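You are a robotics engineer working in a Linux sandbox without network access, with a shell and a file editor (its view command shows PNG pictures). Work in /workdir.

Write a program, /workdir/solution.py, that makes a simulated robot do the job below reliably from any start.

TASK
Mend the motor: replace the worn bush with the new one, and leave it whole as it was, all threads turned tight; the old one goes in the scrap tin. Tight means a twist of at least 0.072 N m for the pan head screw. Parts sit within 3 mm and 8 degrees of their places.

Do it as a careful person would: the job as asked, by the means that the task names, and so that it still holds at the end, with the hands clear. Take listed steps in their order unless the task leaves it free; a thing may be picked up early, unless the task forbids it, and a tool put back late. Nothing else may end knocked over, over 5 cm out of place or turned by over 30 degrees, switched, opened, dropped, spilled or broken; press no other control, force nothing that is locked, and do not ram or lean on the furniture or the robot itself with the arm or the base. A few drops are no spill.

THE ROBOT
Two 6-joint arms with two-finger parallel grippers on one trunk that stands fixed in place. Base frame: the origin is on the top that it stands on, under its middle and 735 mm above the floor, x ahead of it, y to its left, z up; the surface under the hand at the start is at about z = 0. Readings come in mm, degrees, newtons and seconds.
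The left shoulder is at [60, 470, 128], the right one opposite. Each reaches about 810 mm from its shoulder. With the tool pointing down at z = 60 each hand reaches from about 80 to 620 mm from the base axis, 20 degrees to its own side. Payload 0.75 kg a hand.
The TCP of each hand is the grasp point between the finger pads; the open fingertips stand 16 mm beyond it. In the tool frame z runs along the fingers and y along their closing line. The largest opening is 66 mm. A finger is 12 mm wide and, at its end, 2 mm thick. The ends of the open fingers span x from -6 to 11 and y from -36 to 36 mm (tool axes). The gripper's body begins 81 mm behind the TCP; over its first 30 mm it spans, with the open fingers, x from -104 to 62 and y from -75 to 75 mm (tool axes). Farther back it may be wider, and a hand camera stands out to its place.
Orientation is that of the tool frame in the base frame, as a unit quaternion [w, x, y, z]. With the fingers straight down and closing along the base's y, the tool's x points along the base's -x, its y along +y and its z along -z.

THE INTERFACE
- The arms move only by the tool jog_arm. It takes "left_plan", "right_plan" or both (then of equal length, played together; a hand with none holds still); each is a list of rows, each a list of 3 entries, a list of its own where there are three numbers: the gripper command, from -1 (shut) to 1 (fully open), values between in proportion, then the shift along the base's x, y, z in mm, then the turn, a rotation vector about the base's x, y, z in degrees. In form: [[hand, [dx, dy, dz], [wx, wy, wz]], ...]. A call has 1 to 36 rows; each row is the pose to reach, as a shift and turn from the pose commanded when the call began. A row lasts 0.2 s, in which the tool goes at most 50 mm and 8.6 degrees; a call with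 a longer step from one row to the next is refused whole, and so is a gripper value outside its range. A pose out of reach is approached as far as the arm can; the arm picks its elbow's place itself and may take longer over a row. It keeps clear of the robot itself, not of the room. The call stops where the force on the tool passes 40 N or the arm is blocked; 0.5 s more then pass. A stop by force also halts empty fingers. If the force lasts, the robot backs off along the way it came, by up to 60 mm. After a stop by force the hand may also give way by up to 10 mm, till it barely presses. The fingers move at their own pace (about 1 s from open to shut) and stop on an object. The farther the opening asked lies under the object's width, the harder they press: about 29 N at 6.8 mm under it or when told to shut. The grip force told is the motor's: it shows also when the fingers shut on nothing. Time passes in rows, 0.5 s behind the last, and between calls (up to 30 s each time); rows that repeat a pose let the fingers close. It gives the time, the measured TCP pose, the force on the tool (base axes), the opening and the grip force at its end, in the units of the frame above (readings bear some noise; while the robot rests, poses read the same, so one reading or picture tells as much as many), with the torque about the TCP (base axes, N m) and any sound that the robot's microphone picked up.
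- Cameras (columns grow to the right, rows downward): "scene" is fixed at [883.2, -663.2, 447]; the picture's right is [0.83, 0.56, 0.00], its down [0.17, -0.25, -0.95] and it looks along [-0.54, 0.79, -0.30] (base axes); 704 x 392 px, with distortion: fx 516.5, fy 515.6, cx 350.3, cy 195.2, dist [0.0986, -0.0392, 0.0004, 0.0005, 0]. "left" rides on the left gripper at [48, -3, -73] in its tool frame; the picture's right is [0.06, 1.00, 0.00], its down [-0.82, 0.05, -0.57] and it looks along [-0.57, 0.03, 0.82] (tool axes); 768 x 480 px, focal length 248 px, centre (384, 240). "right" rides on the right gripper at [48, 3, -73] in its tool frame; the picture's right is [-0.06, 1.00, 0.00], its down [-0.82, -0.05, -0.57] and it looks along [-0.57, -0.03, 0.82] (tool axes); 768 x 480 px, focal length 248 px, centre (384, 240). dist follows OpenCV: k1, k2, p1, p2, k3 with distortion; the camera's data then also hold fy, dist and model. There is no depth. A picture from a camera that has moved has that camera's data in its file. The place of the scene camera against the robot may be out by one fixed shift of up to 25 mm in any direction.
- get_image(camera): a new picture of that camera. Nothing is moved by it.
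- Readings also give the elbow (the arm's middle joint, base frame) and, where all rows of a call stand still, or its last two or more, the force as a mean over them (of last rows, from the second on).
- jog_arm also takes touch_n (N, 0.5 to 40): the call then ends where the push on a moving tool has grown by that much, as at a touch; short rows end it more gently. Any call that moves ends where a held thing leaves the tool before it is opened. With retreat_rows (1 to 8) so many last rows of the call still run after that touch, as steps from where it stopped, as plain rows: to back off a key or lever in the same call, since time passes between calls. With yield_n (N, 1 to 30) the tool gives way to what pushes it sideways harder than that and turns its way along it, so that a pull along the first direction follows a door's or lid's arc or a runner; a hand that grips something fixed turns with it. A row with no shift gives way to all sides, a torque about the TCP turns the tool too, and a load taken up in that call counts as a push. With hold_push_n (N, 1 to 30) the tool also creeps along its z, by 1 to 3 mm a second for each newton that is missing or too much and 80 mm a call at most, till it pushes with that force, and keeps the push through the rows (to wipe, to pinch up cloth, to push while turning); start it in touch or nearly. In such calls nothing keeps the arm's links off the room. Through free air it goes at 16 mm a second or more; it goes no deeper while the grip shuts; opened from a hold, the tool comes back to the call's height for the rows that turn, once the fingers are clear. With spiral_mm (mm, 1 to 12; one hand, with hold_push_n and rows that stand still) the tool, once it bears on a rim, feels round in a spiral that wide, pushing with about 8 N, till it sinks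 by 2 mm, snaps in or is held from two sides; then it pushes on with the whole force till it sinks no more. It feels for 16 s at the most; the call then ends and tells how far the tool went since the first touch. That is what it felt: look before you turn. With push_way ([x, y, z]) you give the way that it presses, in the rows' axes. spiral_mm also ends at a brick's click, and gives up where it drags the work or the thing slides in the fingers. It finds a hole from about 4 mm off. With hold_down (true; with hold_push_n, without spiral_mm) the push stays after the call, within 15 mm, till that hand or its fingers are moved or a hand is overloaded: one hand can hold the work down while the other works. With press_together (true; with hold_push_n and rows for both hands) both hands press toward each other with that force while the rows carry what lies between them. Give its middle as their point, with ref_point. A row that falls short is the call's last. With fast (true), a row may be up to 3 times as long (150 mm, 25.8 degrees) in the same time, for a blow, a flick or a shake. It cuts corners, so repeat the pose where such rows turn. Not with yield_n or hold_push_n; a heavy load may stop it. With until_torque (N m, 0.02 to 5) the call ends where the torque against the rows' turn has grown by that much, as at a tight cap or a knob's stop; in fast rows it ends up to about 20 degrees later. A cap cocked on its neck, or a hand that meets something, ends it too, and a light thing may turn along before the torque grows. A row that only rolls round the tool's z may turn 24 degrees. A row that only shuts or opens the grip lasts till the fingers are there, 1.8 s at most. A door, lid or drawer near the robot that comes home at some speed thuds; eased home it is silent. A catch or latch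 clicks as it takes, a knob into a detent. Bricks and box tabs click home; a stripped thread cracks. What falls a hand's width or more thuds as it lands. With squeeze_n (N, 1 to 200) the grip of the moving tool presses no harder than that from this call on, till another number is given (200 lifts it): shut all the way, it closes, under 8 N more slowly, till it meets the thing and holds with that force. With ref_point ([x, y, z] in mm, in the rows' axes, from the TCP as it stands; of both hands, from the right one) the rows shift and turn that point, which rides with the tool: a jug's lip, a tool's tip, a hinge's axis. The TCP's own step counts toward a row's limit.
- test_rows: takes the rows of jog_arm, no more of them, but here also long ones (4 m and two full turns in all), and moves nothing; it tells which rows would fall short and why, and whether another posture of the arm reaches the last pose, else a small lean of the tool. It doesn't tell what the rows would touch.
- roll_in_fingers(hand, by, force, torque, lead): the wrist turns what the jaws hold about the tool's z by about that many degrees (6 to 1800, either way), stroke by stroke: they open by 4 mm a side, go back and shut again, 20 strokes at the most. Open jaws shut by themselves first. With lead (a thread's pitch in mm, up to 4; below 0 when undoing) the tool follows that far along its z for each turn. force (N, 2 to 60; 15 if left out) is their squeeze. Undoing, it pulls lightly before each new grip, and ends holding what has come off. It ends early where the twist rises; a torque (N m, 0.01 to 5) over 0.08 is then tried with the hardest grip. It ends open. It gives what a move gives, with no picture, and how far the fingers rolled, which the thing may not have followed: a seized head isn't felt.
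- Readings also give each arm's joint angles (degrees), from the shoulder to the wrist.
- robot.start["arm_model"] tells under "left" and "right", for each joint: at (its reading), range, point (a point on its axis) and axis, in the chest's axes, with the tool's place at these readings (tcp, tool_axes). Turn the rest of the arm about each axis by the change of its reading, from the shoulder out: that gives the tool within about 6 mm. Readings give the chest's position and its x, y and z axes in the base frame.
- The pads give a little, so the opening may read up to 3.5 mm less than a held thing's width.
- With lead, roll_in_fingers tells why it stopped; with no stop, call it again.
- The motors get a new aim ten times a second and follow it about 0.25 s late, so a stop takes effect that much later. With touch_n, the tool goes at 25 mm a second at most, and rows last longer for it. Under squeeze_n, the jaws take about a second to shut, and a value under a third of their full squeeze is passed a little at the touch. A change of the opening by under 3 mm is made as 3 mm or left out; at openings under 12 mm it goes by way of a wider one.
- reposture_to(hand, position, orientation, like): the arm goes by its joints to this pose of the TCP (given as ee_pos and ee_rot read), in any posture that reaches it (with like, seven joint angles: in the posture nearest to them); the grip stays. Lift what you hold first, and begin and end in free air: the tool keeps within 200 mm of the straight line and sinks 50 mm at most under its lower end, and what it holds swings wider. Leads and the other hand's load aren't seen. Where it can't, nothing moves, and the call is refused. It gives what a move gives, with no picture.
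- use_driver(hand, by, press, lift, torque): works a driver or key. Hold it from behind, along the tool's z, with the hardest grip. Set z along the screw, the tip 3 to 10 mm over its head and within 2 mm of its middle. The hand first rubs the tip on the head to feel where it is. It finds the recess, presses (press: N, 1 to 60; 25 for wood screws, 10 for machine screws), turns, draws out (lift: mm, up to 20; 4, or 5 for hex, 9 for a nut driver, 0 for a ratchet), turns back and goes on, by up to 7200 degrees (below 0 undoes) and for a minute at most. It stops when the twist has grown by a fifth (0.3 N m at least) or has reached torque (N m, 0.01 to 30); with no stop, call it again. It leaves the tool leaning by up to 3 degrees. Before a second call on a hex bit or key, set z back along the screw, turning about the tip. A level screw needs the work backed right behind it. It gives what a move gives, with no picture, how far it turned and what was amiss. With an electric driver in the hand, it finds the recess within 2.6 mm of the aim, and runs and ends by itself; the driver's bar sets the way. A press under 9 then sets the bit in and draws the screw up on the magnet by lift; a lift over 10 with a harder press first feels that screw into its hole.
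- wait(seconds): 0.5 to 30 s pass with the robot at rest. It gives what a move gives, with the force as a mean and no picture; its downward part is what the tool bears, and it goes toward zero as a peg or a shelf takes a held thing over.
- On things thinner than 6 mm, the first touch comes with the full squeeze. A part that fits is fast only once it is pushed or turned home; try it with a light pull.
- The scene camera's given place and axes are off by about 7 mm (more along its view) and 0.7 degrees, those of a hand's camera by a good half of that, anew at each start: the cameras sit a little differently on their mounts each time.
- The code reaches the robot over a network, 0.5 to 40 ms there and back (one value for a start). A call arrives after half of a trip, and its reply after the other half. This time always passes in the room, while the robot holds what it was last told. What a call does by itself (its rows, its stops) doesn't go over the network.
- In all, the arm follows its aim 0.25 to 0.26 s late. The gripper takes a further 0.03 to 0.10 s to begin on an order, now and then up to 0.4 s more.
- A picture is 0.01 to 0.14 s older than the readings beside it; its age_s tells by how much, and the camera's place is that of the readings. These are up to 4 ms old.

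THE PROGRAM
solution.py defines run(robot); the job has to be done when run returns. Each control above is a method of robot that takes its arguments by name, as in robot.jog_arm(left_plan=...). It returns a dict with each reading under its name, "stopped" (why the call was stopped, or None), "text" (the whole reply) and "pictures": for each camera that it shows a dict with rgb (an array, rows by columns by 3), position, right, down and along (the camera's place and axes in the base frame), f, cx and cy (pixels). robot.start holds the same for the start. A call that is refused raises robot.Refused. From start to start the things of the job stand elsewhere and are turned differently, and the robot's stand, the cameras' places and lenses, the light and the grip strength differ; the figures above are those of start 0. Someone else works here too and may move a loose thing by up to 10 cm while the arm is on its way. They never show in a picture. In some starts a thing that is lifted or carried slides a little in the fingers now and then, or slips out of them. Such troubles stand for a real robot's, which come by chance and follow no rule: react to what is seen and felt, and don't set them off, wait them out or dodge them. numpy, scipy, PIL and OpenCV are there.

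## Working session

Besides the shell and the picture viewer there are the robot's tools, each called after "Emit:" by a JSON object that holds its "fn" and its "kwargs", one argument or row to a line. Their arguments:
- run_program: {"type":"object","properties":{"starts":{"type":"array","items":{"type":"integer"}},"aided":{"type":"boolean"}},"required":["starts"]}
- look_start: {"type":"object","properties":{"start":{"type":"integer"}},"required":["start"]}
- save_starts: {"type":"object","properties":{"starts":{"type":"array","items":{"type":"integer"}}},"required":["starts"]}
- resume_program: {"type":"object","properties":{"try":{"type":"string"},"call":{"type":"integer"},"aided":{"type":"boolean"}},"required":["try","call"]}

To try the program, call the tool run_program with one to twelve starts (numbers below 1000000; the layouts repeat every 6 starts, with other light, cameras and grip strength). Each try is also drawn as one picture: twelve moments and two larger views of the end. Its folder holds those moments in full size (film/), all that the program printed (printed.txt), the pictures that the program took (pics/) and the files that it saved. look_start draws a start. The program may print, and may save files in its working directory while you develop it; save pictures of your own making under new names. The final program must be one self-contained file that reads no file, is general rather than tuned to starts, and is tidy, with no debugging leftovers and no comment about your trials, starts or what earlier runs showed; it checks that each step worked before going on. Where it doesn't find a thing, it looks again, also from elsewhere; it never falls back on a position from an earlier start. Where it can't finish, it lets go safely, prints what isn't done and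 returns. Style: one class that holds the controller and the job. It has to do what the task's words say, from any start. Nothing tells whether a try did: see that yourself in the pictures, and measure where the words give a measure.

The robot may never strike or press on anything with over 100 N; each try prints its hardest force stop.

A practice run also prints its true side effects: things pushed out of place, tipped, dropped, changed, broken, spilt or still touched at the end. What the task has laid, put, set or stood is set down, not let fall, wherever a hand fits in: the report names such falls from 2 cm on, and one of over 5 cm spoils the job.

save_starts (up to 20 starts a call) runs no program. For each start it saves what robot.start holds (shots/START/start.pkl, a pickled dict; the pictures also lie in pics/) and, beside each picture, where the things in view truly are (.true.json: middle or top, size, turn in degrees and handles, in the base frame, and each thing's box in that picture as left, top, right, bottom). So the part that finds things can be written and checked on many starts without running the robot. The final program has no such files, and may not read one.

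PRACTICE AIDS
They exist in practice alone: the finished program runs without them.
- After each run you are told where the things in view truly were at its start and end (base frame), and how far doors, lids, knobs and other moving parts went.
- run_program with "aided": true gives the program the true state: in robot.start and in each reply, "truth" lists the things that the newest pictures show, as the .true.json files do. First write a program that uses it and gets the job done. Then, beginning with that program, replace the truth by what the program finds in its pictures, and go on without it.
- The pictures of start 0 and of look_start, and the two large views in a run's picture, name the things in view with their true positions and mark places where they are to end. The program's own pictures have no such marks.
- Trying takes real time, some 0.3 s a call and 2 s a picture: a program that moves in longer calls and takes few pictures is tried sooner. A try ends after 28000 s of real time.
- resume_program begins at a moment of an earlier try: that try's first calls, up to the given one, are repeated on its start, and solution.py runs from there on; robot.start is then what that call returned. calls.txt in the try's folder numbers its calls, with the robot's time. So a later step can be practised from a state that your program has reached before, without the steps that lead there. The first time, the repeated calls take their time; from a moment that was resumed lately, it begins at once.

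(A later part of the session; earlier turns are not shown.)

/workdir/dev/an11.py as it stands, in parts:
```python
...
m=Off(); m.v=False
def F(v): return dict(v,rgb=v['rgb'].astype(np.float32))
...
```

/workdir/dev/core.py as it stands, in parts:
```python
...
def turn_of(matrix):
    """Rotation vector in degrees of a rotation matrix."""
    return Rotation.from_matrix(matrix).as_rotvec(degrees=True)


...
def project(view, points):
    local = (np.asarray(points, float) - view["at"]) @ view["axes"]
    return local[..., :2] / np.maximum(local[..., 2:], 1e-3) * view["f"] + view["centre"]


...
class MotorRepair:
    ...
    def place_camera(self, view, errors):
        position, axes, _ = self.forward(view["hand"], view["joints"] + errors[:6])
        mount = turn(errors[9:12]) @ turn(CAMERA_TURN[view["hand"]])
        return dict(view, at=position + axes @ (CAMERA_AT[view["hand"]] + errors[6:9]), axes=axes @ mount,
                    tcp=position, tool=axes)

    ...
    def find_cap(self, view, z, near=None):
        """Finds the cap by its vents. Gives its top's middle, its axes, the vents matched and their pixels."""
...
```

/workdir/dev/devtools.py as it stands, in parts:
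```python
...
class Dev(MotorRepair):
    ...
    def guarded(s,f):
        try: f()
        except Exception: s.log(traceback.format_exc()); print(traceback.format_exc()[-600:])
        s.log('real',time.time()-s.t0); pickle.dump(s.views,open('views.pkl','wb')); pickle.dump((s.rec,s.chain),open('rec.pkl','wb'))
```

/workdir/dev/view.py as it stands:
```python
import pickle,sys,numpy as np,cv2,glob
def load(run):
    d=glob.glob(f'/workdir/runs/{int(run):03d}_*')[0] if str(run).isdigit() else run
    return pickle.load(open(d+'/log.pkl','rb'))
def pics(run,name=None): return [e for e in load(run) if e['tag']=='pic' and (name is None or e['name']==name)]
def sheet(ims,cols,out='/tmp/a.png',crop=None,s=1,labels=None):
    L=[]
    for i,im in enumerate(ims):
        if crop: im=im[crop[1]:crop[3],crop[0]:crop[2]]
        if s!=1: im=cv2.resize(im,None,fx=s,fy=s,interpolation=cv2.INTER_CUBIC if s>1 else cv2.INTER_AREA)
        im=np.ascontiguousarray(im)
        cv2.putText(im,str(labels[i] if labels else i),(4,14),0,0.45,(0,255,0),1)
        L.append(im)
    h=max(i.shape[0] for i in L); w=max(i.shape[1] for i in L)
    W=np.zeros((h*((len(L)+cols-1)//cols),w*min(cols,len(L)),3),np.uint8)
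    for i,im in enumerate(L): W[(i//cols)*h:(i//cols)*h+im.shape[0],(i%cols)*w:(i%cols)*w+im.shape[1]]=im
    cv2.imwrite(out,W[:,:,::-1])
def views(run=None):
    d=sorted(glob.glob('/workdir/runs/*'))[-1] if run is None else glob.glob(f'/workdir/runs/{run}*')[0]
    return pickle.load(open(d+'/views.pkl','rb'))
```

```bash
cd /workdir; for n in 13 16 19; do echo "#### $n"; cat dev/exp$n.py; done; for d in runs/034*; do echo $d; grep -E "calib|lookout|fingertips" $d/log.txt | cut -c1-200 | tail -4; done
```

```text
#### 13

def run(robot):
    s=Dev(robot,'/workdir/runs/022_start0/ck_u315.pkl'); s.guarded(lambda: go(s))
def go(s):
    h='right'
    s.turn_screw(h,45,-1,450,4.8,0); s.rise(h,175); s.look(h); s.log(s.tr('head','customer')); s.checkpoint('undone')
    s.set_gap(h,50)
    c=s.motor[:3]
    lean=s.least_lean(h,c+100*UP,585); s.log('lean',lean)
    s.travel(h,c+62*UP,lean,0); s.sight_cap(h); c=s.motor[:3].copy()
    ax=s.attitude(h,c,lean,0)
    s.glide(h,c+15*UP,ax,step=12); s.settle(h,c+15*UP,ax,within=1.0,height=3)
    s.glide(h,c+4*UP,ax,step=4,free=False); s.st(h,'down'); s.look(h)
    s.set_gap(h,0); s.st(h,'grip'); s.look(h)
    p=s.pose(h)[0]
    for z in (12,30,60,98):
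        s.glide(h,np.r_[c[:2],p[2]+z],ax,step=6,free=False); s.st(h,f'up{z}'); s.look(h); s.log(s.tr('head','customer','cap','sling','retain'))
        if s.tr('customer')[0][1][2]>92: return
    s.checkpoint('capup')
    park=np.array([450,-270,0.])
    s.travel(h,park+[0,0,p[2]+98],lean,0,step=20); s.st(h,'over')
    z=p[2]-74+12
    s.travel(h,park+[0,0,z+12],lean,0,step=15); s.st(h,'near')
    s.travel(h,park+[0,0,z-2],lean,0,step=3,free=False); s.st(h,'set')
    s.set_gap(h,50); s.rise(h,130); s.look(h); s.log(s.tr('head','customer','cap'))
    s.set_gap(h,66)
    s.rise(h,190)
    s.travel(h,c+[-15,-15,70],14,0); s.look(h); s.log(s.robot.truth)
    s.checkpoint('capoff')
    s.travel(h,c+[-55,-60,30],0,0); s.look(h)
    s.travel(h,c+[-45,-50,10],30,0); s.look(h)
#### 16

def run(robot):
    s=Dev(robot,'/workdir/runs/029_start0/ck_held_bush.pkl'); s.guarded(lambda: go(s))
def T(s,*n):
    return [(t['name'][-8:],t['centre'],t['tilt']) for t in s.robot.truth if any(k in t['name'] for k in n) and 'centre' in t]
def go(s):
    h='right'
    for ring,park in ((WORN_BUSH,None),(FELT,[340,-310,12]),(RETAINER,[345,-250,12]),(SLINGER,[350,-190,12])):
        if park is None: foot,axis=np.array([6.75,0,28.56]),s.pose(h)[1].T@UP
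        else:
            park=np.array(park,float)
            s.travel(h,park+175*UP,ring.lean,0); s.set_gap(h,2*ring.radius+25)
            s.travel(h,park+(ring.height+25)*UP,ring.lean,0)
            f=s.find_ring(s.look(h),ring,park,20)
            foot,axis=s.take_ring(h,ring,f)
            ax=s.pose(h)[1]
            s.glide(h,np.r_[f[:2],176],ax,foot,step=15)
        s.slide_on(h,ring,foot,axis)
        s.rise(h,180); v=s.look(h); s.sight_posts(v); s.log(T(s,ring.name[-6:],'customer'))
    s.checkpoint('stacked')
    park=np.array([450,-270,53.]); lean=15
    s.travel(h,park+140*UP,lean,0); s.set_gap(h,55); s.travel(h,park+60*UP,lean,0)
    c,R,_,_=s.find_cap(s.look(h),53,park); s.log('cap',c,turn_of(R))
    s.log(s.grasp(h,np.r_[c[:2],56.5],s.attitude(h,c,lean),33,200),s.gap(h))
    s.glide(h,s.pose(h)[0]+160*UP,step=15)
    s.checkpoint('capheld')
    put_cap(s,h)
def cap_in_hand(s,h):
    v=s.look(h); tip=s.pose(h)[0]
    c,R,p,_=s.find_cap(v,tip[2]-3,tip); s.log('cap in hand',s.in_tool(h,c),turn_of(R),len(p))
    return s.in_tool(h,c), v['tool'].T@R
def put_cap(s,h):
    top,R=cap_in_hand(s,h)
    def goal(R):
        nominal=s.attitude(h,s.motor[:3],15)@R
        yaw=bearing(nominal[:,0]); return about_z(yaw+wrap(s.motor[3]-yaw,90))@R.T
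    ax=goal(R)
    s.glide(h,s.on_shaft(213),ax,top,step=20)
    s.settle(h,s.on_shaft(213),ax,top,within=2,height=4)
    s.glide(h,s.on_shaft(135),ax,top,step=8)
    top,R=cap_in_hand(s,h); ax=goal(R)
    s.settle(h,s.on_shaft(130),ax,top,within=.5,height=2); s.look(h); s.log(T(s,'head','cap','customer'))
    s.checkpoint('capnear')
    s.glide(h,s.on_shaft(112),ax,top,step=2,free=False); s.log('cap down',s.pose(h,top)[0]-s.motor[:3],s.reading[h+'_ft_force'])
    s.look(h); s.log(T(s,'head','cap','customer'))
    s.set_gap(h,50); s.rise(h,175); s.look(h); s.log(T(s,'head','cap','customer')); s.checkpoint('capon')
#### 19

def run(robot):
    s=Dev(robot,'/workdir/runs/030_start0/ck_stacked.pkl'); s.guarded(lambda: go(s))
def T(s):
    c=[t for t in s.robot.truth if 'cap' in t['name']][0]['centre']
    return c,[(t['centre'][2]-c[2],t['tilt']) for t in s.robot.truth if 'head' in t['name']]
def go(s):
    h='right'; park=np.array([450,-270,53.]); yaw=-22; lean=CAP_LEAN
    for cyc,err in enumerate((0,0,0.7,0.7,1.2,1.2,1.8,2.4)):
        s.travel(h,park+130*UP,lean,0); s.set_gap(h,60)
        off,top,R=s.screw_offsets(h,park,yaw)
        holes=polar(36,SCREW_ANGLES); shift=off.mean(0)*[1,1,0]; twist=np.degrees(np.cross(holes,off)[:,2].mean()/36**2)
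        s.log('CYCLE',cyc,'shift',shift,twist,'rest',np.linalg.norm((off-shift-np.radians(twist)*np.cross(UP,holes))[:,:2],axis=1))
        s.grasp(h,np.r_[top[:2],53+6],s.attitude(h,top,lean),33,200)
        v=s.look(h); c,R=s.cap_pose(v,top,yaw); ct,Rt=s.in_tool(h,c),v['tool'].T@R
        s.glide(h,c+160*UP,None,ct,step=15)
        ax=about_z(s.motor[3])@Rt.T
        s.glide(h,s.on_shaft(213),ax,ct,step=20); s.glide(h,s.on_shaft(136),ax,ct,step=8)
        v=s.look(h); c,R=s.cap_pose(v,s.on_shaft(136),s.motor[3]); s.log('in hand',s.in_tool(h,c)-ct,turn_of(v['tool'].T@R@Rt.T)); ct,Rt=s.in_tool(h,c),v['tool'].T@R
        pt=ct+Rt@shift; ax=about_z(s.motor[3]-twist)@Rt.T
        for e in (err,0):
            e=polar(e,cyc*100)
            s.glide(h,s.on_shaft(130)+e,ax,pt,step=3,free=False)
            s.settle(h,s.on_shaft(129.5)+e,ax,pt,within=.4,height=1.5); a=s.look(h); p0=s.pose(h,pt)[0]
            s.glide(h,s.on_shaft(122.5)+e,ax,pt,step=2,free=False); b=s.look(h)
            ch=s.head_changes(a,b,ct,Rt); t=T(s)
            s.log('PECK',p0-s.motor[:3],s.pose(h,pt)[0]-s.motor[:3],ch,t)
            if all(z<7.5 and tl<6 for z,tl in t[1]): break
            s.glide(h,s.on_shaft(134),ax,pt,step=3,free=False)
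        else: return
        ax=about_z(s.motor[3])@Rt.T
        s.glide(h,s.on_shaft(112),ax,ct,step=2,free=False); s.set_gap(h,50); s.look(h); s.log('down',T(s))
        s.rise(h,175); s.sight_cap(h)
        s.grasp(h,s.on_shaft(121),s.attitude(h,s.motor[:3],lean),33,200)
        ct=s.in_tool(h,s.motor[:3]); ax=s.pose(h)[1]
        s.glide(h,s.on_shaft(129),ax,ct,step=5,free=False); s.log('lift',s.pose(h,ct)[0]-s.motor[:3],s.reading[h+'_ft_force'])
        s.glide(h,s.on_shaft(213),ax,ct,step=8,free=False)
        ax=about_z(-22)@ax
        s.glide(h,park+160*UP,ax,ct,step=20); s.glide(h,park+10*UP,ax,ct,step=15); s.glide(h,park-2*UP,ax,ct,step=3,free=False)
        s.set_gap(h,50); s.rise(h,180); s.set_gap(h,66); s.travel(h,s.on_shaft(185),14,0); s.sight_posts(s.look(h))
runs/034_start1
[8 10s] fingertips right True
[21 31s] calib right [-0.    0.25 -0.48  2.25 -2.75  3.17  7.21 -3.95 -4.76  0.26  0.55  0.06] [435.22 -42.6  115.     0.99] 0.58 0.17
[23 33s] calib right [-0.    0.19 -0.39  2.3  -2.74  3.11  7.25 -3.96 -4.75  0.26  0.53  0.06] [434.82 -42.82 115.     1.05] 0.62 0.18
[28 40s] fingertips left True
runs/034_start10
[8 10s] fingertips right True
[21 32s] calib right [-0.   -0.46  0.71  3.74  0.77 -6.02 -0.87 -2.    3.59 -0.15  0.23 -0.19] [414.78 -39.88 115.     1.23] 1.67 0.21
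[23 34s] calib right [ 0.   -0.47  0.74  3.73  0.73 -6.08 -0.85 -2.03  3.59 -0.17  0.22 -0.2 ] [414.88 -39.84 115.     1.29] 1.64 0.2
[28 41s] fingertips left True
runs/034_start12
[8 10s] fingertips right True
[21 31s] calib right [ 0.    0.1  -0.19  1.01 -0.07  7.08 -1.42 -1.28 -0.58  0.    0.57 -0.22] [428.18 -45.89 115.     0.55] 2.1 0.21
[23 33s] calib right [ 0.    0.09 -0.18  1.02 -0.08  7.16 -1.43 -1.23 -0.59  0.02  0.58 -0.21] [428.17 -45.87 115.     0.45] 2.1 0.2
[28 40s] fingertips left True
runs/034_start2
[8 11s] fingertips right True
[21 32s] calib right [-0.    0.4  -0.54  2.09 -1.37 -1.09  0.6  -1.7  -2.87 -0.01  0.58  0.3 ] [432.31 -42.88 115.     0.84] 1.99 0.21
[23 34s] calib right [-0.    0.35 -0.47  2.1  -1.38 -1.02  0.63 -1.65 -2.86  0.01  0.56  0.32] [432.07 -43.01 115.     0.76] 2.08 0.2
[28 41s] fingertips left True
runs/034_start22
[8 11s] fingertips right True
[21 32s] calib right [-0.   -0.42  0.59  3.74  0.75 -6.3  -0.85 -3.    3.42 -0.25  0.24  0.31] [415.2  -39.39 115.     1.53] 2.78 0.2
[23 34s] calib right [ 0.01 -0.58  0.79  3.59  0.9  -6.22 -0.79 -2.9   3.43 -0.2   0.21  0.33] [414.61 -40.98 115.     1.46] 2.81 0.27
[28 41s] fingertips left True
runs/034_start3
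[21 31s] calib right [ 0.01  0.04 -0.34 -2.32 -2.41  0.3   0.15 -2.45 -2.49  0.16  1.27  0.16] [443.16 -60.91 115.    -1.17] 1.74 1.06
[23 33s] calib right [-0.01 -0.23  0.08 -2.18 -2.43 -0.07  0.44 -2.44 -2.4   0.16  1.1   0.16] [441.76 -61.9  115.    -0.78] 1.57 1.08
[28 40s] fingertips left False
[31 42s] fingertips left True
runs/034_start4
[8 11s] fingertips right True
[21 32s] calib right [-0.01  0.19 -0.34  3.31  1.1  -5.88 -0.58 -3.78 -2.26  0.21  0.61 -0.19] [418.17 -38.82 115.     1.05] 2.18 0.79
[23 33s] calib right [ 0.02 -0.16  0.14  3.1   1.2  -6.09 -0.34 -3.7  -2.21  0.24  0.47 -0.17] [417.16 -41.35 115.     1.31] 2.54 0.87
[28 41s] fingertips left True
runs/034_start5
[10 11s] fingertips right True
[23 32s] calib right [ 0.01 -0.02 -0.32  0.08  1.8   0.01 -1.67 -1.08 -9.1   0.42  0.45  0.22] [426.03 -52.86 115.    -0.52] 1.02 1.08
[25 34s] calib right [-0.02 -0.23 -0.02  0.25  1.83 -0.42 -1.44 -1.16 -9.05  0.38  0.32  0.2 ] [424.72 -53.63 115.    -0.07] 1.04 1.07
[30 40s] fingertips left True
runs/034_start6
[8 10s] fingertips right True
[21 31s] calib right [ 0.01  0.4  -0.79  0.76  0.85  7.35 -3.18 -4.68  1.15 -0.24  0.91  0.33] [427.77 -47.9  115.     0.34] 1.19 0.45
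[23 33s] calib right [-0.    0.27 -0.61  0.83  0.85  7.16 -3.08 -4.73  1.17 -0.26  0.85  0.32] [427.21 -48.4  115.     0.53] 1.28 0.46
[28 40s] fingertips left True
runs/034_start7
[8 11s] fingertips right True
[21 32s] calib right [ 0.    0.2  -0.42  2.13 -2.42  3.47 -6.78 -3.91  1.95 -0.38  0.03  0.31] [434.35 -44.16 115.     0.7 ] 2.16 0.2
[23 34s] calib right [ 0.    0.14 -0.32  2.13 -2.47  3.41 -6.73 -3.92  1.97 -0.38  0.    0.31] [434.24 -44.35 115.     0.76] 2.14 0.2
[28 41s] fingertips left True
runs/034_start8
[8 10s] fingertips right True
[21 32s] calib right [ 0.    0.06 -0.01  1.93 -1.6  -0.9   2.08  3.32 -0.94  0.12  0.34  0.13] [432.26 -44.35 115.     0.55] 1.59 0.18
[23 33s] calib right [ 0.    0.01  0.06  1.92 -1.59 -0.83  2.09  3.38 -0.94  0.14  0.34  0.15] [432.04 -44.64 115.     0.47] 1.6 0.18
[28 40s] fingertips left True
runs/034_start9
[21 32s] calib right [ 0.    0.63 -0.84 -2.02 -3.56 -0.12  0.01  1.9  -3.3  -0.01  0.53 -0.06] [447.68 -54.43 115.    -0.8 ] 1.76 0.4
[23 34s] calib right [ 0.    0.44 -0.56 -2.02 -3.59 -0.18  0.12  1.94 -3.27  0.01  0.47 -0.06] [447.   -55.26 115.    -0.76] 1.93 0.41
[28 40s] fingertips left False
[31 42s] fingertips left True
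```

```bash
cd /workdir; sed -i 's/; print(traceback.format_exc()\[-600:\])//' dev/devtools.py; cat > dev/an14.py <<'EOF'
import sys; sys.path.insert(0,'/workdir/dev')
from an11 import *
import pickle
for st in (3,4,5,6,9,2):
    d=f'/workdir/runs/034_start{st}'
    V=pickle.load(open(d+'/views.pkl','rb')); rec,chain=pickle.load(open(d+'/rec.pkl','rb'))
    m.chain=chain
    print('start',st,[ (round(v['f'],1),tuple(v['centre'])) for v in V[:1]])
    E=[v for v in V if v['hand']=='right'][-1]['errors']
    for v in V:
        if v['hand']!='right': continue
        w=m.place_camera(F(v),E)
        r=m.find_cap(w,115.)
        tr=[t for t in v['truth'] if 'cap' in t['name']] if v['truth'] else []
        if r is not None:
            res=project(w,r[0]+r[2]@r[1].T)-r[3]
            print(v['id'],v['n'],r[0],turn_of(r[1]),len(r[2]),round(res.std(),2),v['joints'],tr and tr[0]['centre'])
EOF
python3 dev/an14.py
```

```text
start 3 [(247.6, (np.float64(383.5), np.float64(239.5)))]
0 5 [443.45 -61.82 115.99] [-1.25  1.56 -1.08] 41 0.12 [48.92 31.71 47.29  0.1  93.19  0.2 ] [430.0, -50.0, 104.0]
2 11 [442.97 -59.19 115.84] [-1.29  1.57 -1.02] 42 0.13 [48.6  26.79 56.65 -0.   83.06  0.37] [430.0, -50.0, 104.0]
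3 13 [442.57 -60.71 115.97] [-0.2   2.02 -1.21] 43 0.13 [47.23 33.68 46.23  2.31 91.36 76.81] [430.0, -50.0, 104.0]
4 15 [443.02 -61.15 116.48] [ 0.07  1.03 -1.69] 46 0.14 [ 46.63  34.99  43.72   3.08  97.44 149.79] [430.0, -50.0, 104.0]
5 17 [442.92 -61.17 115.4 ] [-0.38  1.77 -0.34] 43 0.15 [47.17 25.77 60.93  1.91 77.44 76.91] [430.0, -50.0, 104.0]
6 19 [443.84 -61.88 116.38] [-1.69  0.64 -0.99] 40 0.13 [ 46.81  29.82  53.44   2.49  85.62 -57.97] [430.0, -50.0, 104.0]
7 21 [442.85 -61.34 115.23] [-1.09  1.76 -1.48] 42 0.21 [46.66 20.52 67.94  2.11 67.24 -0.01] [430.0, -50.0, 104.0]
8 23 [442.72 -62.52 115.57] [-2.06  1.54 -0.76] 43 0.17 [ 46.95  31.5   50.34   2.43  92.64 -20.1 ] [430.0, -50.0, 104.0]
start 4 [(247.6, (np.float64(383.5), np.float64(239.5)))]
0 5 [418.73 -39.53 114.08] [-0.68 -0.06  1.07] 43 0.15 [48.96 30.92 48.81 -0.23 91.99  0.21] [430.0, -50.0, 104.0]
1 8 [419.25 -37.86 108.91] [-0.91  0.08  1.47] 18 0.34 [33.85 12.15 97.92  0.19 69.93  0.01] [430.0, -50.0, 104.0]
2 11 [418.5  -37.48 114.96] [-0.48 -0.19  1.08] 44 0.14 [48.62 31.46 48.51  0.21 86.23 -0.18] [430.0, -50.0, 104.0]
3 13 [417.83 -39.32 114.7 ] [ 0.01 -0.13  0.66] 44 0.17 [49.59 32.46 49.42 -1.83 85.43 73.01] [430.0, -50.0, 104.0]
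4 15 [418.07 -39.1  114.99] [ 0.19 -0.68  0.59] 45 0.14 [ 49.3   31.6   48.68  -0.4   90.17 145.19] [430.0, -50.0, 104.0]
5 17 [418.07 -38.22 114.97] [-0.03 -0.26  1.78] 42 0.15 [50.18 22.01 67.97 -3.02 67.98 82.97] [430.0, -50.0, 104.0]
6 19 [418.39 -39.43 114.94] [-0.72 -0.46  1.18] 41 0.15 [ 50.55  28.55  55.61  -3.74  80.32 -51.92] [430.0, -50.0, 104.0]
7 21 [418.1  -39.11 115.42] [-0.42  0.09  1.01] 42 0.24 [50.03 21.22 66.82 -2.4  64.9   7.1 ] [430.0, -50.0, 104.0]
8 23 [417.73 -39.97 114.36] [-0.98 -0.07  1.13] 43 0.17 [ 50.37  31.61  49.7   -3.51  89.6  -13.88] [430.0, -50.0, 104.0]
start 5 [(247.6, (np.float64(383.5), np.float64(239.5)))]
1 7 [427.8  -56.71 111.29] [-1.62 -0.2  -0.85] 33 0.35 [43.1  15.39 73.32 -0.22 83.31 -0.34] [430.0, -50.0, 104.0]
3 13 [426.32 -50.9  115.31] [-1.69 -0.   -0.51] 45 0.2 [48.75 30.42 50.4   0.09 85.29 -0.12] [430.0, -50.0, 104.0]
4 15 [424.84 -52.96 115.62] [-1.05  0.45 -0.83] 46 0.27 [49.2  32.25 48.95 -0.7  85.96 74.1 ] [430.0, -50.0, 104.0]
5 17 [426.09 -53.4  115.41] [-0.74 -0.15 -1.11] 46 0.15 [ 48.89  32.52  48.47   0.28  90.27 149.48] [430.0, -50.0, 104.0]
6 19 [425.81 -52.51 115.58] [-0.9   0.31 -0.04] 41 0.13 [49.42 23.8  64.5  -1.38 71.02 82.32] [430.0, -50.0, 104.0]
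8 23 [426.04 -53.25 115.21] [-1.37  0.38 -0.84] 41 0.2 [48.49 19.52 69.7   0.07 62.49  2.19] [430.0, -50.0, 104.0]
start 6 [(247.6, (np.float64(383.5), np.float64(239.5)))]
0 5 [427.4  -48.41 115.06] [-0.69  0.37  0.39] 45 0.2 [48.96 31.29 48.08 -0.01 92.51  0.21] [430.0, -50.0, 104.0]
2 11 [428.18 -47.46 115.38] [-0.49  0.15  0.37] 44 0.19 [49.19 30.02 51.17  0.18 85.18 -0.32] [430.0, -50.0, 104.0]
3 13 [427.45 -48.13 114.86] [-0.2   0.28  0.27] 44 0.13 [49.58 31.63 49.98 -2.29 85.28 72.98] [430.0, -50.0, 104.0]
5 17 [427.82 -47.81 115.21] [-0.32  0.3   0.49] 42 0.15 [48.79 23.71 64.78 -0.7  70.87 68.4 ] [430.0, -50.0, 104.0]
6 19 [427.83 -48.27 115.05] [-0.81 -0.19  0.22] 43 0.14 [ 48.88  29.    54.89  -0.29  81.58 -66.41] [430.0, -50.0, 104.0]
7 21 [427.46 -47.99 115.4 ] [-0.74  0.33  0.2 ] 40 0.17 [48.99 20.89 67.19 -0.98 65.19 -8.5 ] [430.0, -50.0, 104.0]
start 9 [(247.6, (np.float64(383.5), np.float64(239.5)))]
0 5 [447.28 -54.45 114.99] [ 0.1   0.69 -0.62] 40 0.12 [48.84 31.41 47.42 -0.09 93.21 -0.11] [430.0, -50.0, 104.0]
2 11 [448.01 -54.02 115.43] [ 0.17  0.68 -0.75] 42 0.16 [48.18 26.41 57.19 -0.1  82.8   0.5 ] [430.0, -50.0, 104.0]
3 13 [447.63 -54.37 114.97] [ 0.54  0.57 -0.66] 44 0.19 [47.01 33.19 47.19  2.29 90.68 76.7 ] [430.0, -50.0, 104.0]
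4 15 [447.59 -54.57 114.98] [ 0.37  0.2  -0.78] 46 0.15 [ 46.74  33.65  46.2    2.22  95.72 151.4 ] [430.0, -50.0, 104.0]
5 17 [447.64 -54.37 114.98] [ 0.59  0.72 -0.48] 42 0.16 [46.84 25.48 61.29  2.41 77.2  75.91] [430.0, -50.0, 104.0]
6 19 [447.7  -54.68 115.29] [-0.07  0.34 -0.81] 41 0.14 [ 46.95  31.46  50.31   2.01  87.94 -58.12] [430.0, -50.0, 104.0]
7 21 [447.5  -54.73 115.11] [ 0.19  0.86 -0.72] 41 0.16 [46.94 22.68 64.22  2.22 70.82 -0.1 ] [430.0, -50.0, 104.0]
8 23 [447.44 -54.9  114.8 ] [-0.04  0.54 -0.77] 42 0.13 [ 47.09  33.3   46.71   1.88  95.5  -19.69] [430.0, -50.0, 104.0]
start 2 [(247.6, (np.float64(383.5), np.float64(239.5)))]
0 5 [432.41 -42.76 114.83] [-0.16  0.15  0.81] 43 0.16 [48.86 31.31 47.97 -0.3  92.67  0.11] [430.0, -50.0, 104.0]
2 11 [432.3  -42.68 114.94] [-0.05  0.16  0.83] 44 0.15 [48.45 30.23 50.9   0.04 85.26  0.11] [430.0, -50.0, 104.0]
3 13 [432.14 -43.   114.89] [ 0.23 -0.06  0.89] 45 0.15 [48.45 32.75 47.9  -1.1  88.53 73.61] [430.0, -50.0, 104.0]
4 15 [432.43 -42.9  115.05] [ 0.03 -0.43  0.79] 46 0.15 [ 48.64  33.57  46.36  -2.09  93.39 151.39] [430.0, -50.0, 104.0]
5 17 [432.41 -42.91 114.77] [ 0.11 -0.11  0.98] 42 0.14 [48.84 24.92 62.51 -2.28 73.99 78.19] [430.0, -50.0, 104.0]
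6 19 [432.3  -42.81 114.94] [-0.21 -0.1   0.77] 41 0.15 [ 48.98  30.81  51.6   -1.5   85.09 -58.1 ] [430.0, -50.0, 104.0]
7 21 [432.23 -43.03 115.3 ] [-0.21  0.11  0.85] 42 0.21 [48.68 22.72 64.03 -2.29 68.9   1.41] [430.0, -50.0, 104.0]
8 23 [432.14 -42.97 114.98] [-0.33  0.07  0.81] 43 0.14 [ 48.77  33.06  47.2   -1.83  93.13 -18.98] [430.0, -50.0, 104.0]
```

```bash
cd /workdir; for st in 3 4 5 6 9 2 1; do f=$(ls runs/034_start$st/pics/*.json | grep -v true | head -4); echo $st $(cat $f | grep -o '"age_s": *[0-9.]*' | tr '\n' ' '); done; head -12 runs/034_start3/calls.txt | cut -c1-200; tail -12 runs/034_start3/log.txt | cut -c1-200
```

```text
3 "age_s": 0.127 "age_s": 0.099 "age_s": 0.109 "age_s": 0.106
4 "age_s": 0.112 "age_s": 0.125 "age_s": 0.113 "age_s": 0.106
5 "age_s": 0.087 "age_s": 0.103 "age_s": 0.1 "age_s": 0.104
6 "age_s": 0.091 "age_s": 0.092 "age_s": 0.09 "age_s": 0.093
9 "age_s": 0.033 "age_s": 0.048 "age_s": 0.067 "age_s": 0.047
2 "age_s": 0.035 "age_s": 0.027 "age_s": 0.029 "age_s": 0.033
1 "age_s": 0.023 "age_s": 0.024 "age_s": 0.015 "age_s": 0.03
1 0.8 s reposture_to
2 1.5 s reposture_to
3 4.4 s jog_arm
4 6.9 s jog_arm
5 7.0 s get_image
6 9.0 s jog_arm
7 10.3 s jog_arm
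8 10.3 s get_image
9 12.0 s jog_arm
10 13.9 s jog_arm
11 13.9 s get_image
12 17.2 s jog_arm
              ~~~~~~~~~~~^^^^^^^^^^^
  File "solution.py", line 809, in learn_arm
    self.travel(hand, motor[:3] + short * back + height * UP, lean, roll)
    ~~~~~~~~~~~^^^^^^^^^^^^^^^^^^^^^^^^^^^^^^^^^^^^^^^^^^^^^^^^^^^^^^^^^^
  File "solution.py", line 331, in travel
    return self.follow(hand, poses, **options)
           ~~~~~~~~~~~^^^^^^^^^^^^^^^^^^^^^^^^
  File "solution.py", line 292, in follow
    raise Unfinished(f"a place is out of the {hand} arm's reach")
<run_path>.Unfinished: a place is out of the left arm's reach

[38 52s] real 27.88
```

```bash
cd /workdir; ls runs/023_start0 runs/024_start0; cat dev/exp11.py dev/exp12.py; grep -v "] view" runs/024_start0/log.txt | cut -c1-220 | head -60
```

```text
runs/023_start0:
calls.txt
ck_tight.pkl
film
film.png
log.txt
pics
printed.txt
rec.pkl
solution.py
views.pkl

runs/024_start0:
calls.txt
film
film.png
log.txt
pics
printed.txt
rec.pkl
solution.py
views.pkl

def run(robot):
    s=Dev(robot,'/workdir/runs/021_start0/ck_u45.pkl'); s.guarded(lambda: go(s))
def go(s):
    h='right'
    for ang in (135,315):
        s.turn_screw(h,ang,-1,2600,0,2); s.rise(h,175); s.look(h); s.log(s.tr('head','customer')); s.checkpoint(f'u{ang}')
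    s.verbose=True
    s.turn_screw(h,225,1,1200,5,0); s.rise(h,135); s.look(h); s.log(s.tr('head','customer')); s.checkpoint('t1')

def run(robot):
    s=Dev(robot,'/workdir/runs/023_start0/ck_tight.pkl'); s.guarded(lambda: go(s))
def st(s):
    return [t[1:] for t in s.tr('head') if t[1][0]<430 and t[1][1]<-50]
def go(s):
    h='right'; ang=225
    s.set_gap(h,19); s.rise(h,130)
    q,ends,lean=s.straddle_screw(h,ang,0); a,b=q[5]-15,q[5]+15
    rest=q+(s.band(h,q)+s.band_shift[h]).mean(0)
    s.set_gap(h,15); s.send(h,[np.r_[rest[:5],s.aim[h][5]]]+s.rolled(rest,s.aim[h][5],a))
    for g,T in [(15,.02),(15,.04),(15,.06),(15,.08),(0,.06),(0,.08),(0,.1),(0,.12),(0,.15),(0,.2),(0,.25),(0,.3),(0,.1),(0,.15)]:
        e=np.r_[rest[:5],a]
        for k in range(3):
            z=s.pose(h)[0][2]
            if not 115.3<z<116.2:
                t=e.copy(); t[1]=s.height_tap(h,115.7-z); s.send(h,[t,e])
        s.set_gap(h,g); z=s.pose(h)[0][2]; gap=s.gap(h)
        ok=s.send(h,[np.r_[rest[:5],x] for x in np.linspace(a,b,7)[1:]],until_torque=T)
        s.log(g,T,ok,'turned',s.joints[h][5]-a,'z',z-115,gap)
        s.set_gap(h,15); s.send(h,[np.r_[rest[:5],s.aim[h][5]]]+s.rolled(rest,s.aim[h][5],a))
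    s.look(h); s.log(st(s))
[441 902s] settled 1 [ 0.59 -0.07  1.13 -0.09 -0.15 -0.03]
[442 903s] screw 225 [401.22 -72.82 115.  ] 0.0 [-75.41  84.59] [ 0.56 -0.54  2.95]
[449 911s] 15 0.02 True turned 29.52 z 1.39 14.5
[456 919s] 15 0.04 True turned 29.52 z 2.02 14.5
[461 925s] 15 0.06 True turned 29.51 z 1.0 14.5
[466 930s] 15 0.08 True turned 29.51 z 1.31 14.5
[471 936s] STOP stopped in row 3 (right hand): the torque grew by the amount asked; the commanded pose is now the measured one
[472 936s] 0 0.06 False turned 11.75 z 1.27 7.4
[479 944s] STOP stopped in row 4 (right hand): the torque grew by the amount asked; the commanded pose is now the measured one
[480 944s] 0 0.08 False turned 16.65 z 1.66 7.4
[486 952s] 0 0.1 True turned 29.52 z 0.81 7.4
[490 958s] 0 0.12 True turned 29.45 z 0.98 7.4
[496 966s] 0 0.15 True turned 29.42 z 1.39 7.4
[502 973s] 0 0.2 True turned 29.64 z 0.89 7.4
[506 978s] 0 0.25 True turned 29.6 z 0.86 7.4
[511 985s] 0 0.3 True turned 29.43 z 1.2 7.4
[516 992s] 0 0.1 True turned 29.36 z 0.28 7.9
[523 1000s] 0 0.15 True turned 29.42 z 1.36 7.4
[526 1003s] [([405.0, -76.0, 110.0], -110.0, 0)]
[526 1003s] real 91.7
```

```bash
cd /workdir; grep "view.*left" runs/034_start*/log.txt | cut -c1-120 | head -24; python3 - <<'EOF'
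import pickle,numpy as np
np.set_printoptions(precision=1,suppress=True,linewidth=200)
rec,chain=pickle.load(open('/workdir/runs/034_start2/rec.pkl','rb'))
for r in rec[-6:]: print(r['hand'],r['n'],r['q'],len(r['aims']))
print(chain['left']['limits'],chain['left']['axes'][0])
EOF
```

```text
runs/034_start1/log.txt:[28 40s] view 9 left tip [395.51 115.92  88.53] gap 66.0
runs/034_start1/log.txt:[31 44s] view 10 left tip [420.76 -28.56 193.27] gap 66.0
runs/034_start1/log.txt:[33 47s] view 11 left tip [420.79 -25.29 175.56] gap 66.0
runs/034_start1/log.txt:[35 50s] view 12 left tip [404.43  -1.42 194.84] gap 66.0
runs/034_start10/log.txt:[28 41s] view 9 left tip [374.01 121.53  88.89] gap 66.1
runs/034_start10/log.txt:[31 44s] view 10 left tip [399.28 -23.   194.37] gap 66.1
runs/034_start10/log.txt:[33 48s] view 11 left tip [412.31 -39.62 184.93] gap 66.1
runs/034_start10/log.txt:[35 51s] view 12 left tip [390.74 -18.89 181.36] gap 66.1
runs/034_start12/log.txt:[28 40s] view 9 left tip [388.6  112.72  88.23] gap 66.0
runs/034_start12/log.txt:[31 44s] view 10 left tip [416.11 -29.68 195.8 ] gap 66.0
runs/034_start12/log.txt:[33 47s] view 11 left tip [417.1  -33.25 178.89] gap 66.0
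runs/034_start12/log.txt:[35 50s] view 12 left tip [404.03  -9.73 181.91] gap 66.0
runs/034_start2/log.txt:[28 41s] view 9 left tip [392.37 117.41  90.2 ] gap 66.1
runs/034_start2/log.txt:[31 45s] view 10 left tip [420.97 -28.8  194.89] gap 66.1
runs/034_start2/log.txt:[33 48s] view 11 left tip [420.5  -34.76 186.08] gap 66.1
runs/034_start2/log.txt:[35 51s] view 12 left tip [398.01 -12.47 179.35] gap 66.1
runs/034_start22/log.txt:[28 41s] view 9 left tip [375.09 116.15  89.07] gap 66.0
runs/034_start22/log.txt:[31 44s] view 10 left tip [401.21 -24.75 195.3 ] gap 66.0
runs/034_start22/log.txt:[33 48s] view 11 left tip [414.03 -38.97 187.95] gap 66.0
runs/034_start22/log.txt:[35 51s] view 12 left tip [393.94 -20.45 181.49] gap 66.0
runs/034_start3/log.txt:[28 40s] view 9 left tip [399.72  99.53  89.06] gap 65.9
runs/034_start3/log.txt:[31 42s] view 10 left tip [419.85 140.01  66.42] gap 65.9
runs/034_start3/log.txt:[34 46s] view 11 left tip [425.37 -45.03 194.32] gap 65.9
runs/034_start3/log.txt:[36 49s] view 12 left tip [422.11 -35.97 184.44] gap 65.9
left 26 [ 46.8  28.1  46.9   0.1 104.9   0. ] 8
left 27 [46.8 27.4 74.3 -0.2 78.3  0.2] 5
left 29 [46.8 26.3 55.8  0.1 97.7  0. ] 5
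left 30 [54.2 42.2 31.6 -0.1 83.9 -0.2] 5
left 32 [ 54.7  43.1  31.9  -0.5  81.8 -75.6] 12
left 34 [  55.2   42.6   32.3   -1.7   90.2 -147.7] 12
[[-175.  175.]
 [-104.   70.]
 [   2.  178.]
 [-175.  175.]
 [-105.  126.]
 [-175.  175.]] [ 0.  0. -1.]
```

```bash
cd /workdir; cat dev/exp18.py dev/exp14.py; grep -n "def slide_on" -A32 dev/core_v1.py runs/030_start0/solution.py | tail -36 | cut -d- -f3-
```

```text
def run(robot):
    s=Dev(robot,'/workdir/runs/029_start0/ck_held_bush.pkl'); s.guarded(lambda: go(s))
def T(s,*n):
    return [(t['name'][-8:],t['centre'],t['tilt']) for t in s.robot.truth if any(k in t['name'] for k in n) and 'centre' in t]
def go(s):
    h='right'; rng=np.random.default_rng(0)
    for ring,park in ((WORN_BUSH,None),(FELT,[340,-310,12]),(RETAINER,[345,-250,12]),(SLINGER,[350,-190,12])):
        if park is None: foot,axis=np.array([6.75,0,28.56]),s.pose(h)[1].T@UP
        else:
            park=np.array(park,float)
            s.travel(h,park+175*UP,ring.lean,0); s.set_gap(h,2*ring.radius+25)
            s.travel(h,park+(ring.height+25)*UP,ring.lean,0)
            f=s.find_ring(s.look(h),ring,park,20)
            foot,axis=s.take_ring(h,ring,f)
            ax=s.pose(h)[1]
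            s.glide(h,np.r_[f[:2],176],ax,foot,step=15)
        axes=s.upright(h,axis,s.motor[:3]); bore=foot+ring.lead*axis
        for k,r in enumerate([1.2] if park is None else [0,0,0.7,0.7,1.2,1.2,0]):
            s.glide(h,s.on_shaft(SHAFT_Z+12),axes,foot,step=8)
            v=s.look(h); s.sight_posts(v)
            e=v['tcp']+v['tool']@foot
            seen,lean,share=s.fit_ring(v,ring,e,[.5,.5,3,3,3],v['tool']@axis); s.log('in hand',seen-e,lean,share,T(s,ring.name[-6:]))
            off=polar(r,rng.uniform(0,360)); s.log('OFF',ring.name,off)
            ok=s.thread(h,axes,bore,off)
        s.glide(h,s.on_shaft(ring.seat+10),axes,foot,step=6,free=False)
        s.glide(h,s.on_shaft(ring.seat-3),axes,foot,step=3,free=False)
        s.log("seated", s.pose(h,foot)[0]-s.on_shaft(ring.seat), s.reading[h+"_ft_force"])
        s.set_gap(h,2*ring.radius+12)
        s.rise(h,180); v=s.look(h); s.log(T(s,ring.name[-6:],'customer'))

def run(robot):
    s=Dev(robot,'/workdir/runs/026_start0/ck_capoff.pkl'); s.guarded(lambda: go(s))
def T(s,*n):
    return [(t['name'][-8:],t['centre'],t['size'],t['tilt']) for t in s.robot.truth if any(k in t['name'] for k in n) and 'centre' in t]
def go(s):
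    h='right'; c=s.motor[:3]*[1,1,0]
    for name,w,foot,zt,park in (('slinger',20,110,112.5,[350,-190,0]),('retainer',28,80,96,[345,-250,0]),('felt',22,None,None,[340,-310,0]),('worn',16,None,None,[345,70,0])):
        lean=12
        s.travel(h,c+185*UP,lean,0); s.set_gap(h,w+14); s.look(h); s.log(T(s,'sling','retain','felt','ring','worn','wick','customer'))
        if foot is None:
            t=[t for t in s.robot.truth if name in t['name'] or (name=='felt' and ('ring' in t['name'] or 'wick' in t['name']))][0]; foot,top=t['foot_top_z']; zt=max(foot+2.5,top-8); s.log(t)
        ax=s.attitude(h,c,lean,0)
        s.glide(h,c+(zt+14)*UP,ax,step=12); s.settle(h,c+(zt+14)*UP,ax,within=1.0,height=3); s.look(h)
        s.glide(h,c+(zt+.5)*UP,ax,step=4,free=False); s.st(h,'down')
        s.set_gap(h,w-6); s.st(h,'grip'); s.look(h)
        p=s.pose(h)[0]
        for z in (10,162-foot+8):
            s.glide(h,np.r_[c[:2],p[2]+z],ax,step=6,free=False); s.st(h,f'up{z}'); s.look(h); s.log(T(s,name,'customer'))
        if T(s,'customer')[0][1][2]>89: return
        s.checkpoint(name+'_up')
        park=np.array(park,float); top=s.pose(h)[0][2]
        s.travel(h,park+top*UP,lean,0,step=20)
        z=p[2]-foot+12
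        s.travel(h,park+[0,0,z+10],lean,0,step=15)
        s.travel(h,park+[0,0,z-1],lean,0,step=3,free=False); s.st(h,'set')
        s.set_gap(h,w+14); s.rise(h,z+35); s.look(h); s.log(T(s,name))
        s.rise(h,185); s.checkpoint(name+'_off')
    s.travel(h,c+185*UP,lean,0); s.look(h)
    s.travel(h,c+[-25,-25,150],5,0); s.look(h)
runs/030_start0/solution.py:711:    def slide_on(self, hand, ring, foot, axis):
        """Threads a held ring on the shaft and lowers it to its seat."""
        axes = self.upright(hand, axis, self.motor[:3])
        bore = foot + ring.lead * axis
        self.glide(hand, self.on_shaft(SHAFT_Z + 12), axes, foot)
        view = self.look(hand)
        self.sight_posts(view)
        expected = view["tcp"] + view["tool"] @ foot
        seen, lean, share = self.fit_ring(view, ring, expected, [0.3, 0.3, 3, 3, 3], view["tool"] @ axis)
        self.log("in hand", seen - expected, lean, view["tool"] @ axis, share)
        for offset in np.r_[[[0, 0, 0]], polar(1.3, bearing(axes[:, 0]) + np.array([0, 180, 90, 270]))]:
            near = self.on_shaft(SHAFT_Z + 3) + offset
            self.glide(hand, near, axes, bore, step=6, free=False)
            self.settle(hand, near, axes, bore, within=0.5, height=1.5)
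            self.glide(hand, near - 14 * UP, axes, bore, step=3, free=False)
            self.log("threading", offset, self.pose(hand, bore)[0] - self.on_shaft(SHAFT_Z), self.reading[hand + "_ft_force"])
            if self.pose(hand, bore)[0][2] < SHAFT_Z - 5:
                break
            self.glide(hand, near + 3 * UP, axes, bore, step=5, free=False)
        else:
            raise Unfinished(f"the {ring.name} does not go on the shaft")
        self.glide(hand, self.on_shaft(ring.seat + 10), axes, foot, step=6, free=False)
        self.log("near seat", self.pose(hand, foot)[0] - self.on_shaft(ring.seat), self.reading[hand + "_ft_force"])
        self.glide(hand, self.on_shaft(ring.seat - 3), axes, foot, step=3, free=False)
        self.log("seated", self.pose(hand, foot)[0] - self.on_shaft(ring.seat), self.reading[hand + "_ft_force"])
        self.set_gap(hand, 2 * ring.radius + 12)


import pickle, time, traceback, glob
np.set_printoptions(precision=2, suppress=True, linewidth=220)
class Counted:
    def __init__(s, r): s.r=r; s.n=0; s.start=r.start; s.Refused=r.Refused; s.truth=None; s.f=None
    def __getattr__(s, k):
```

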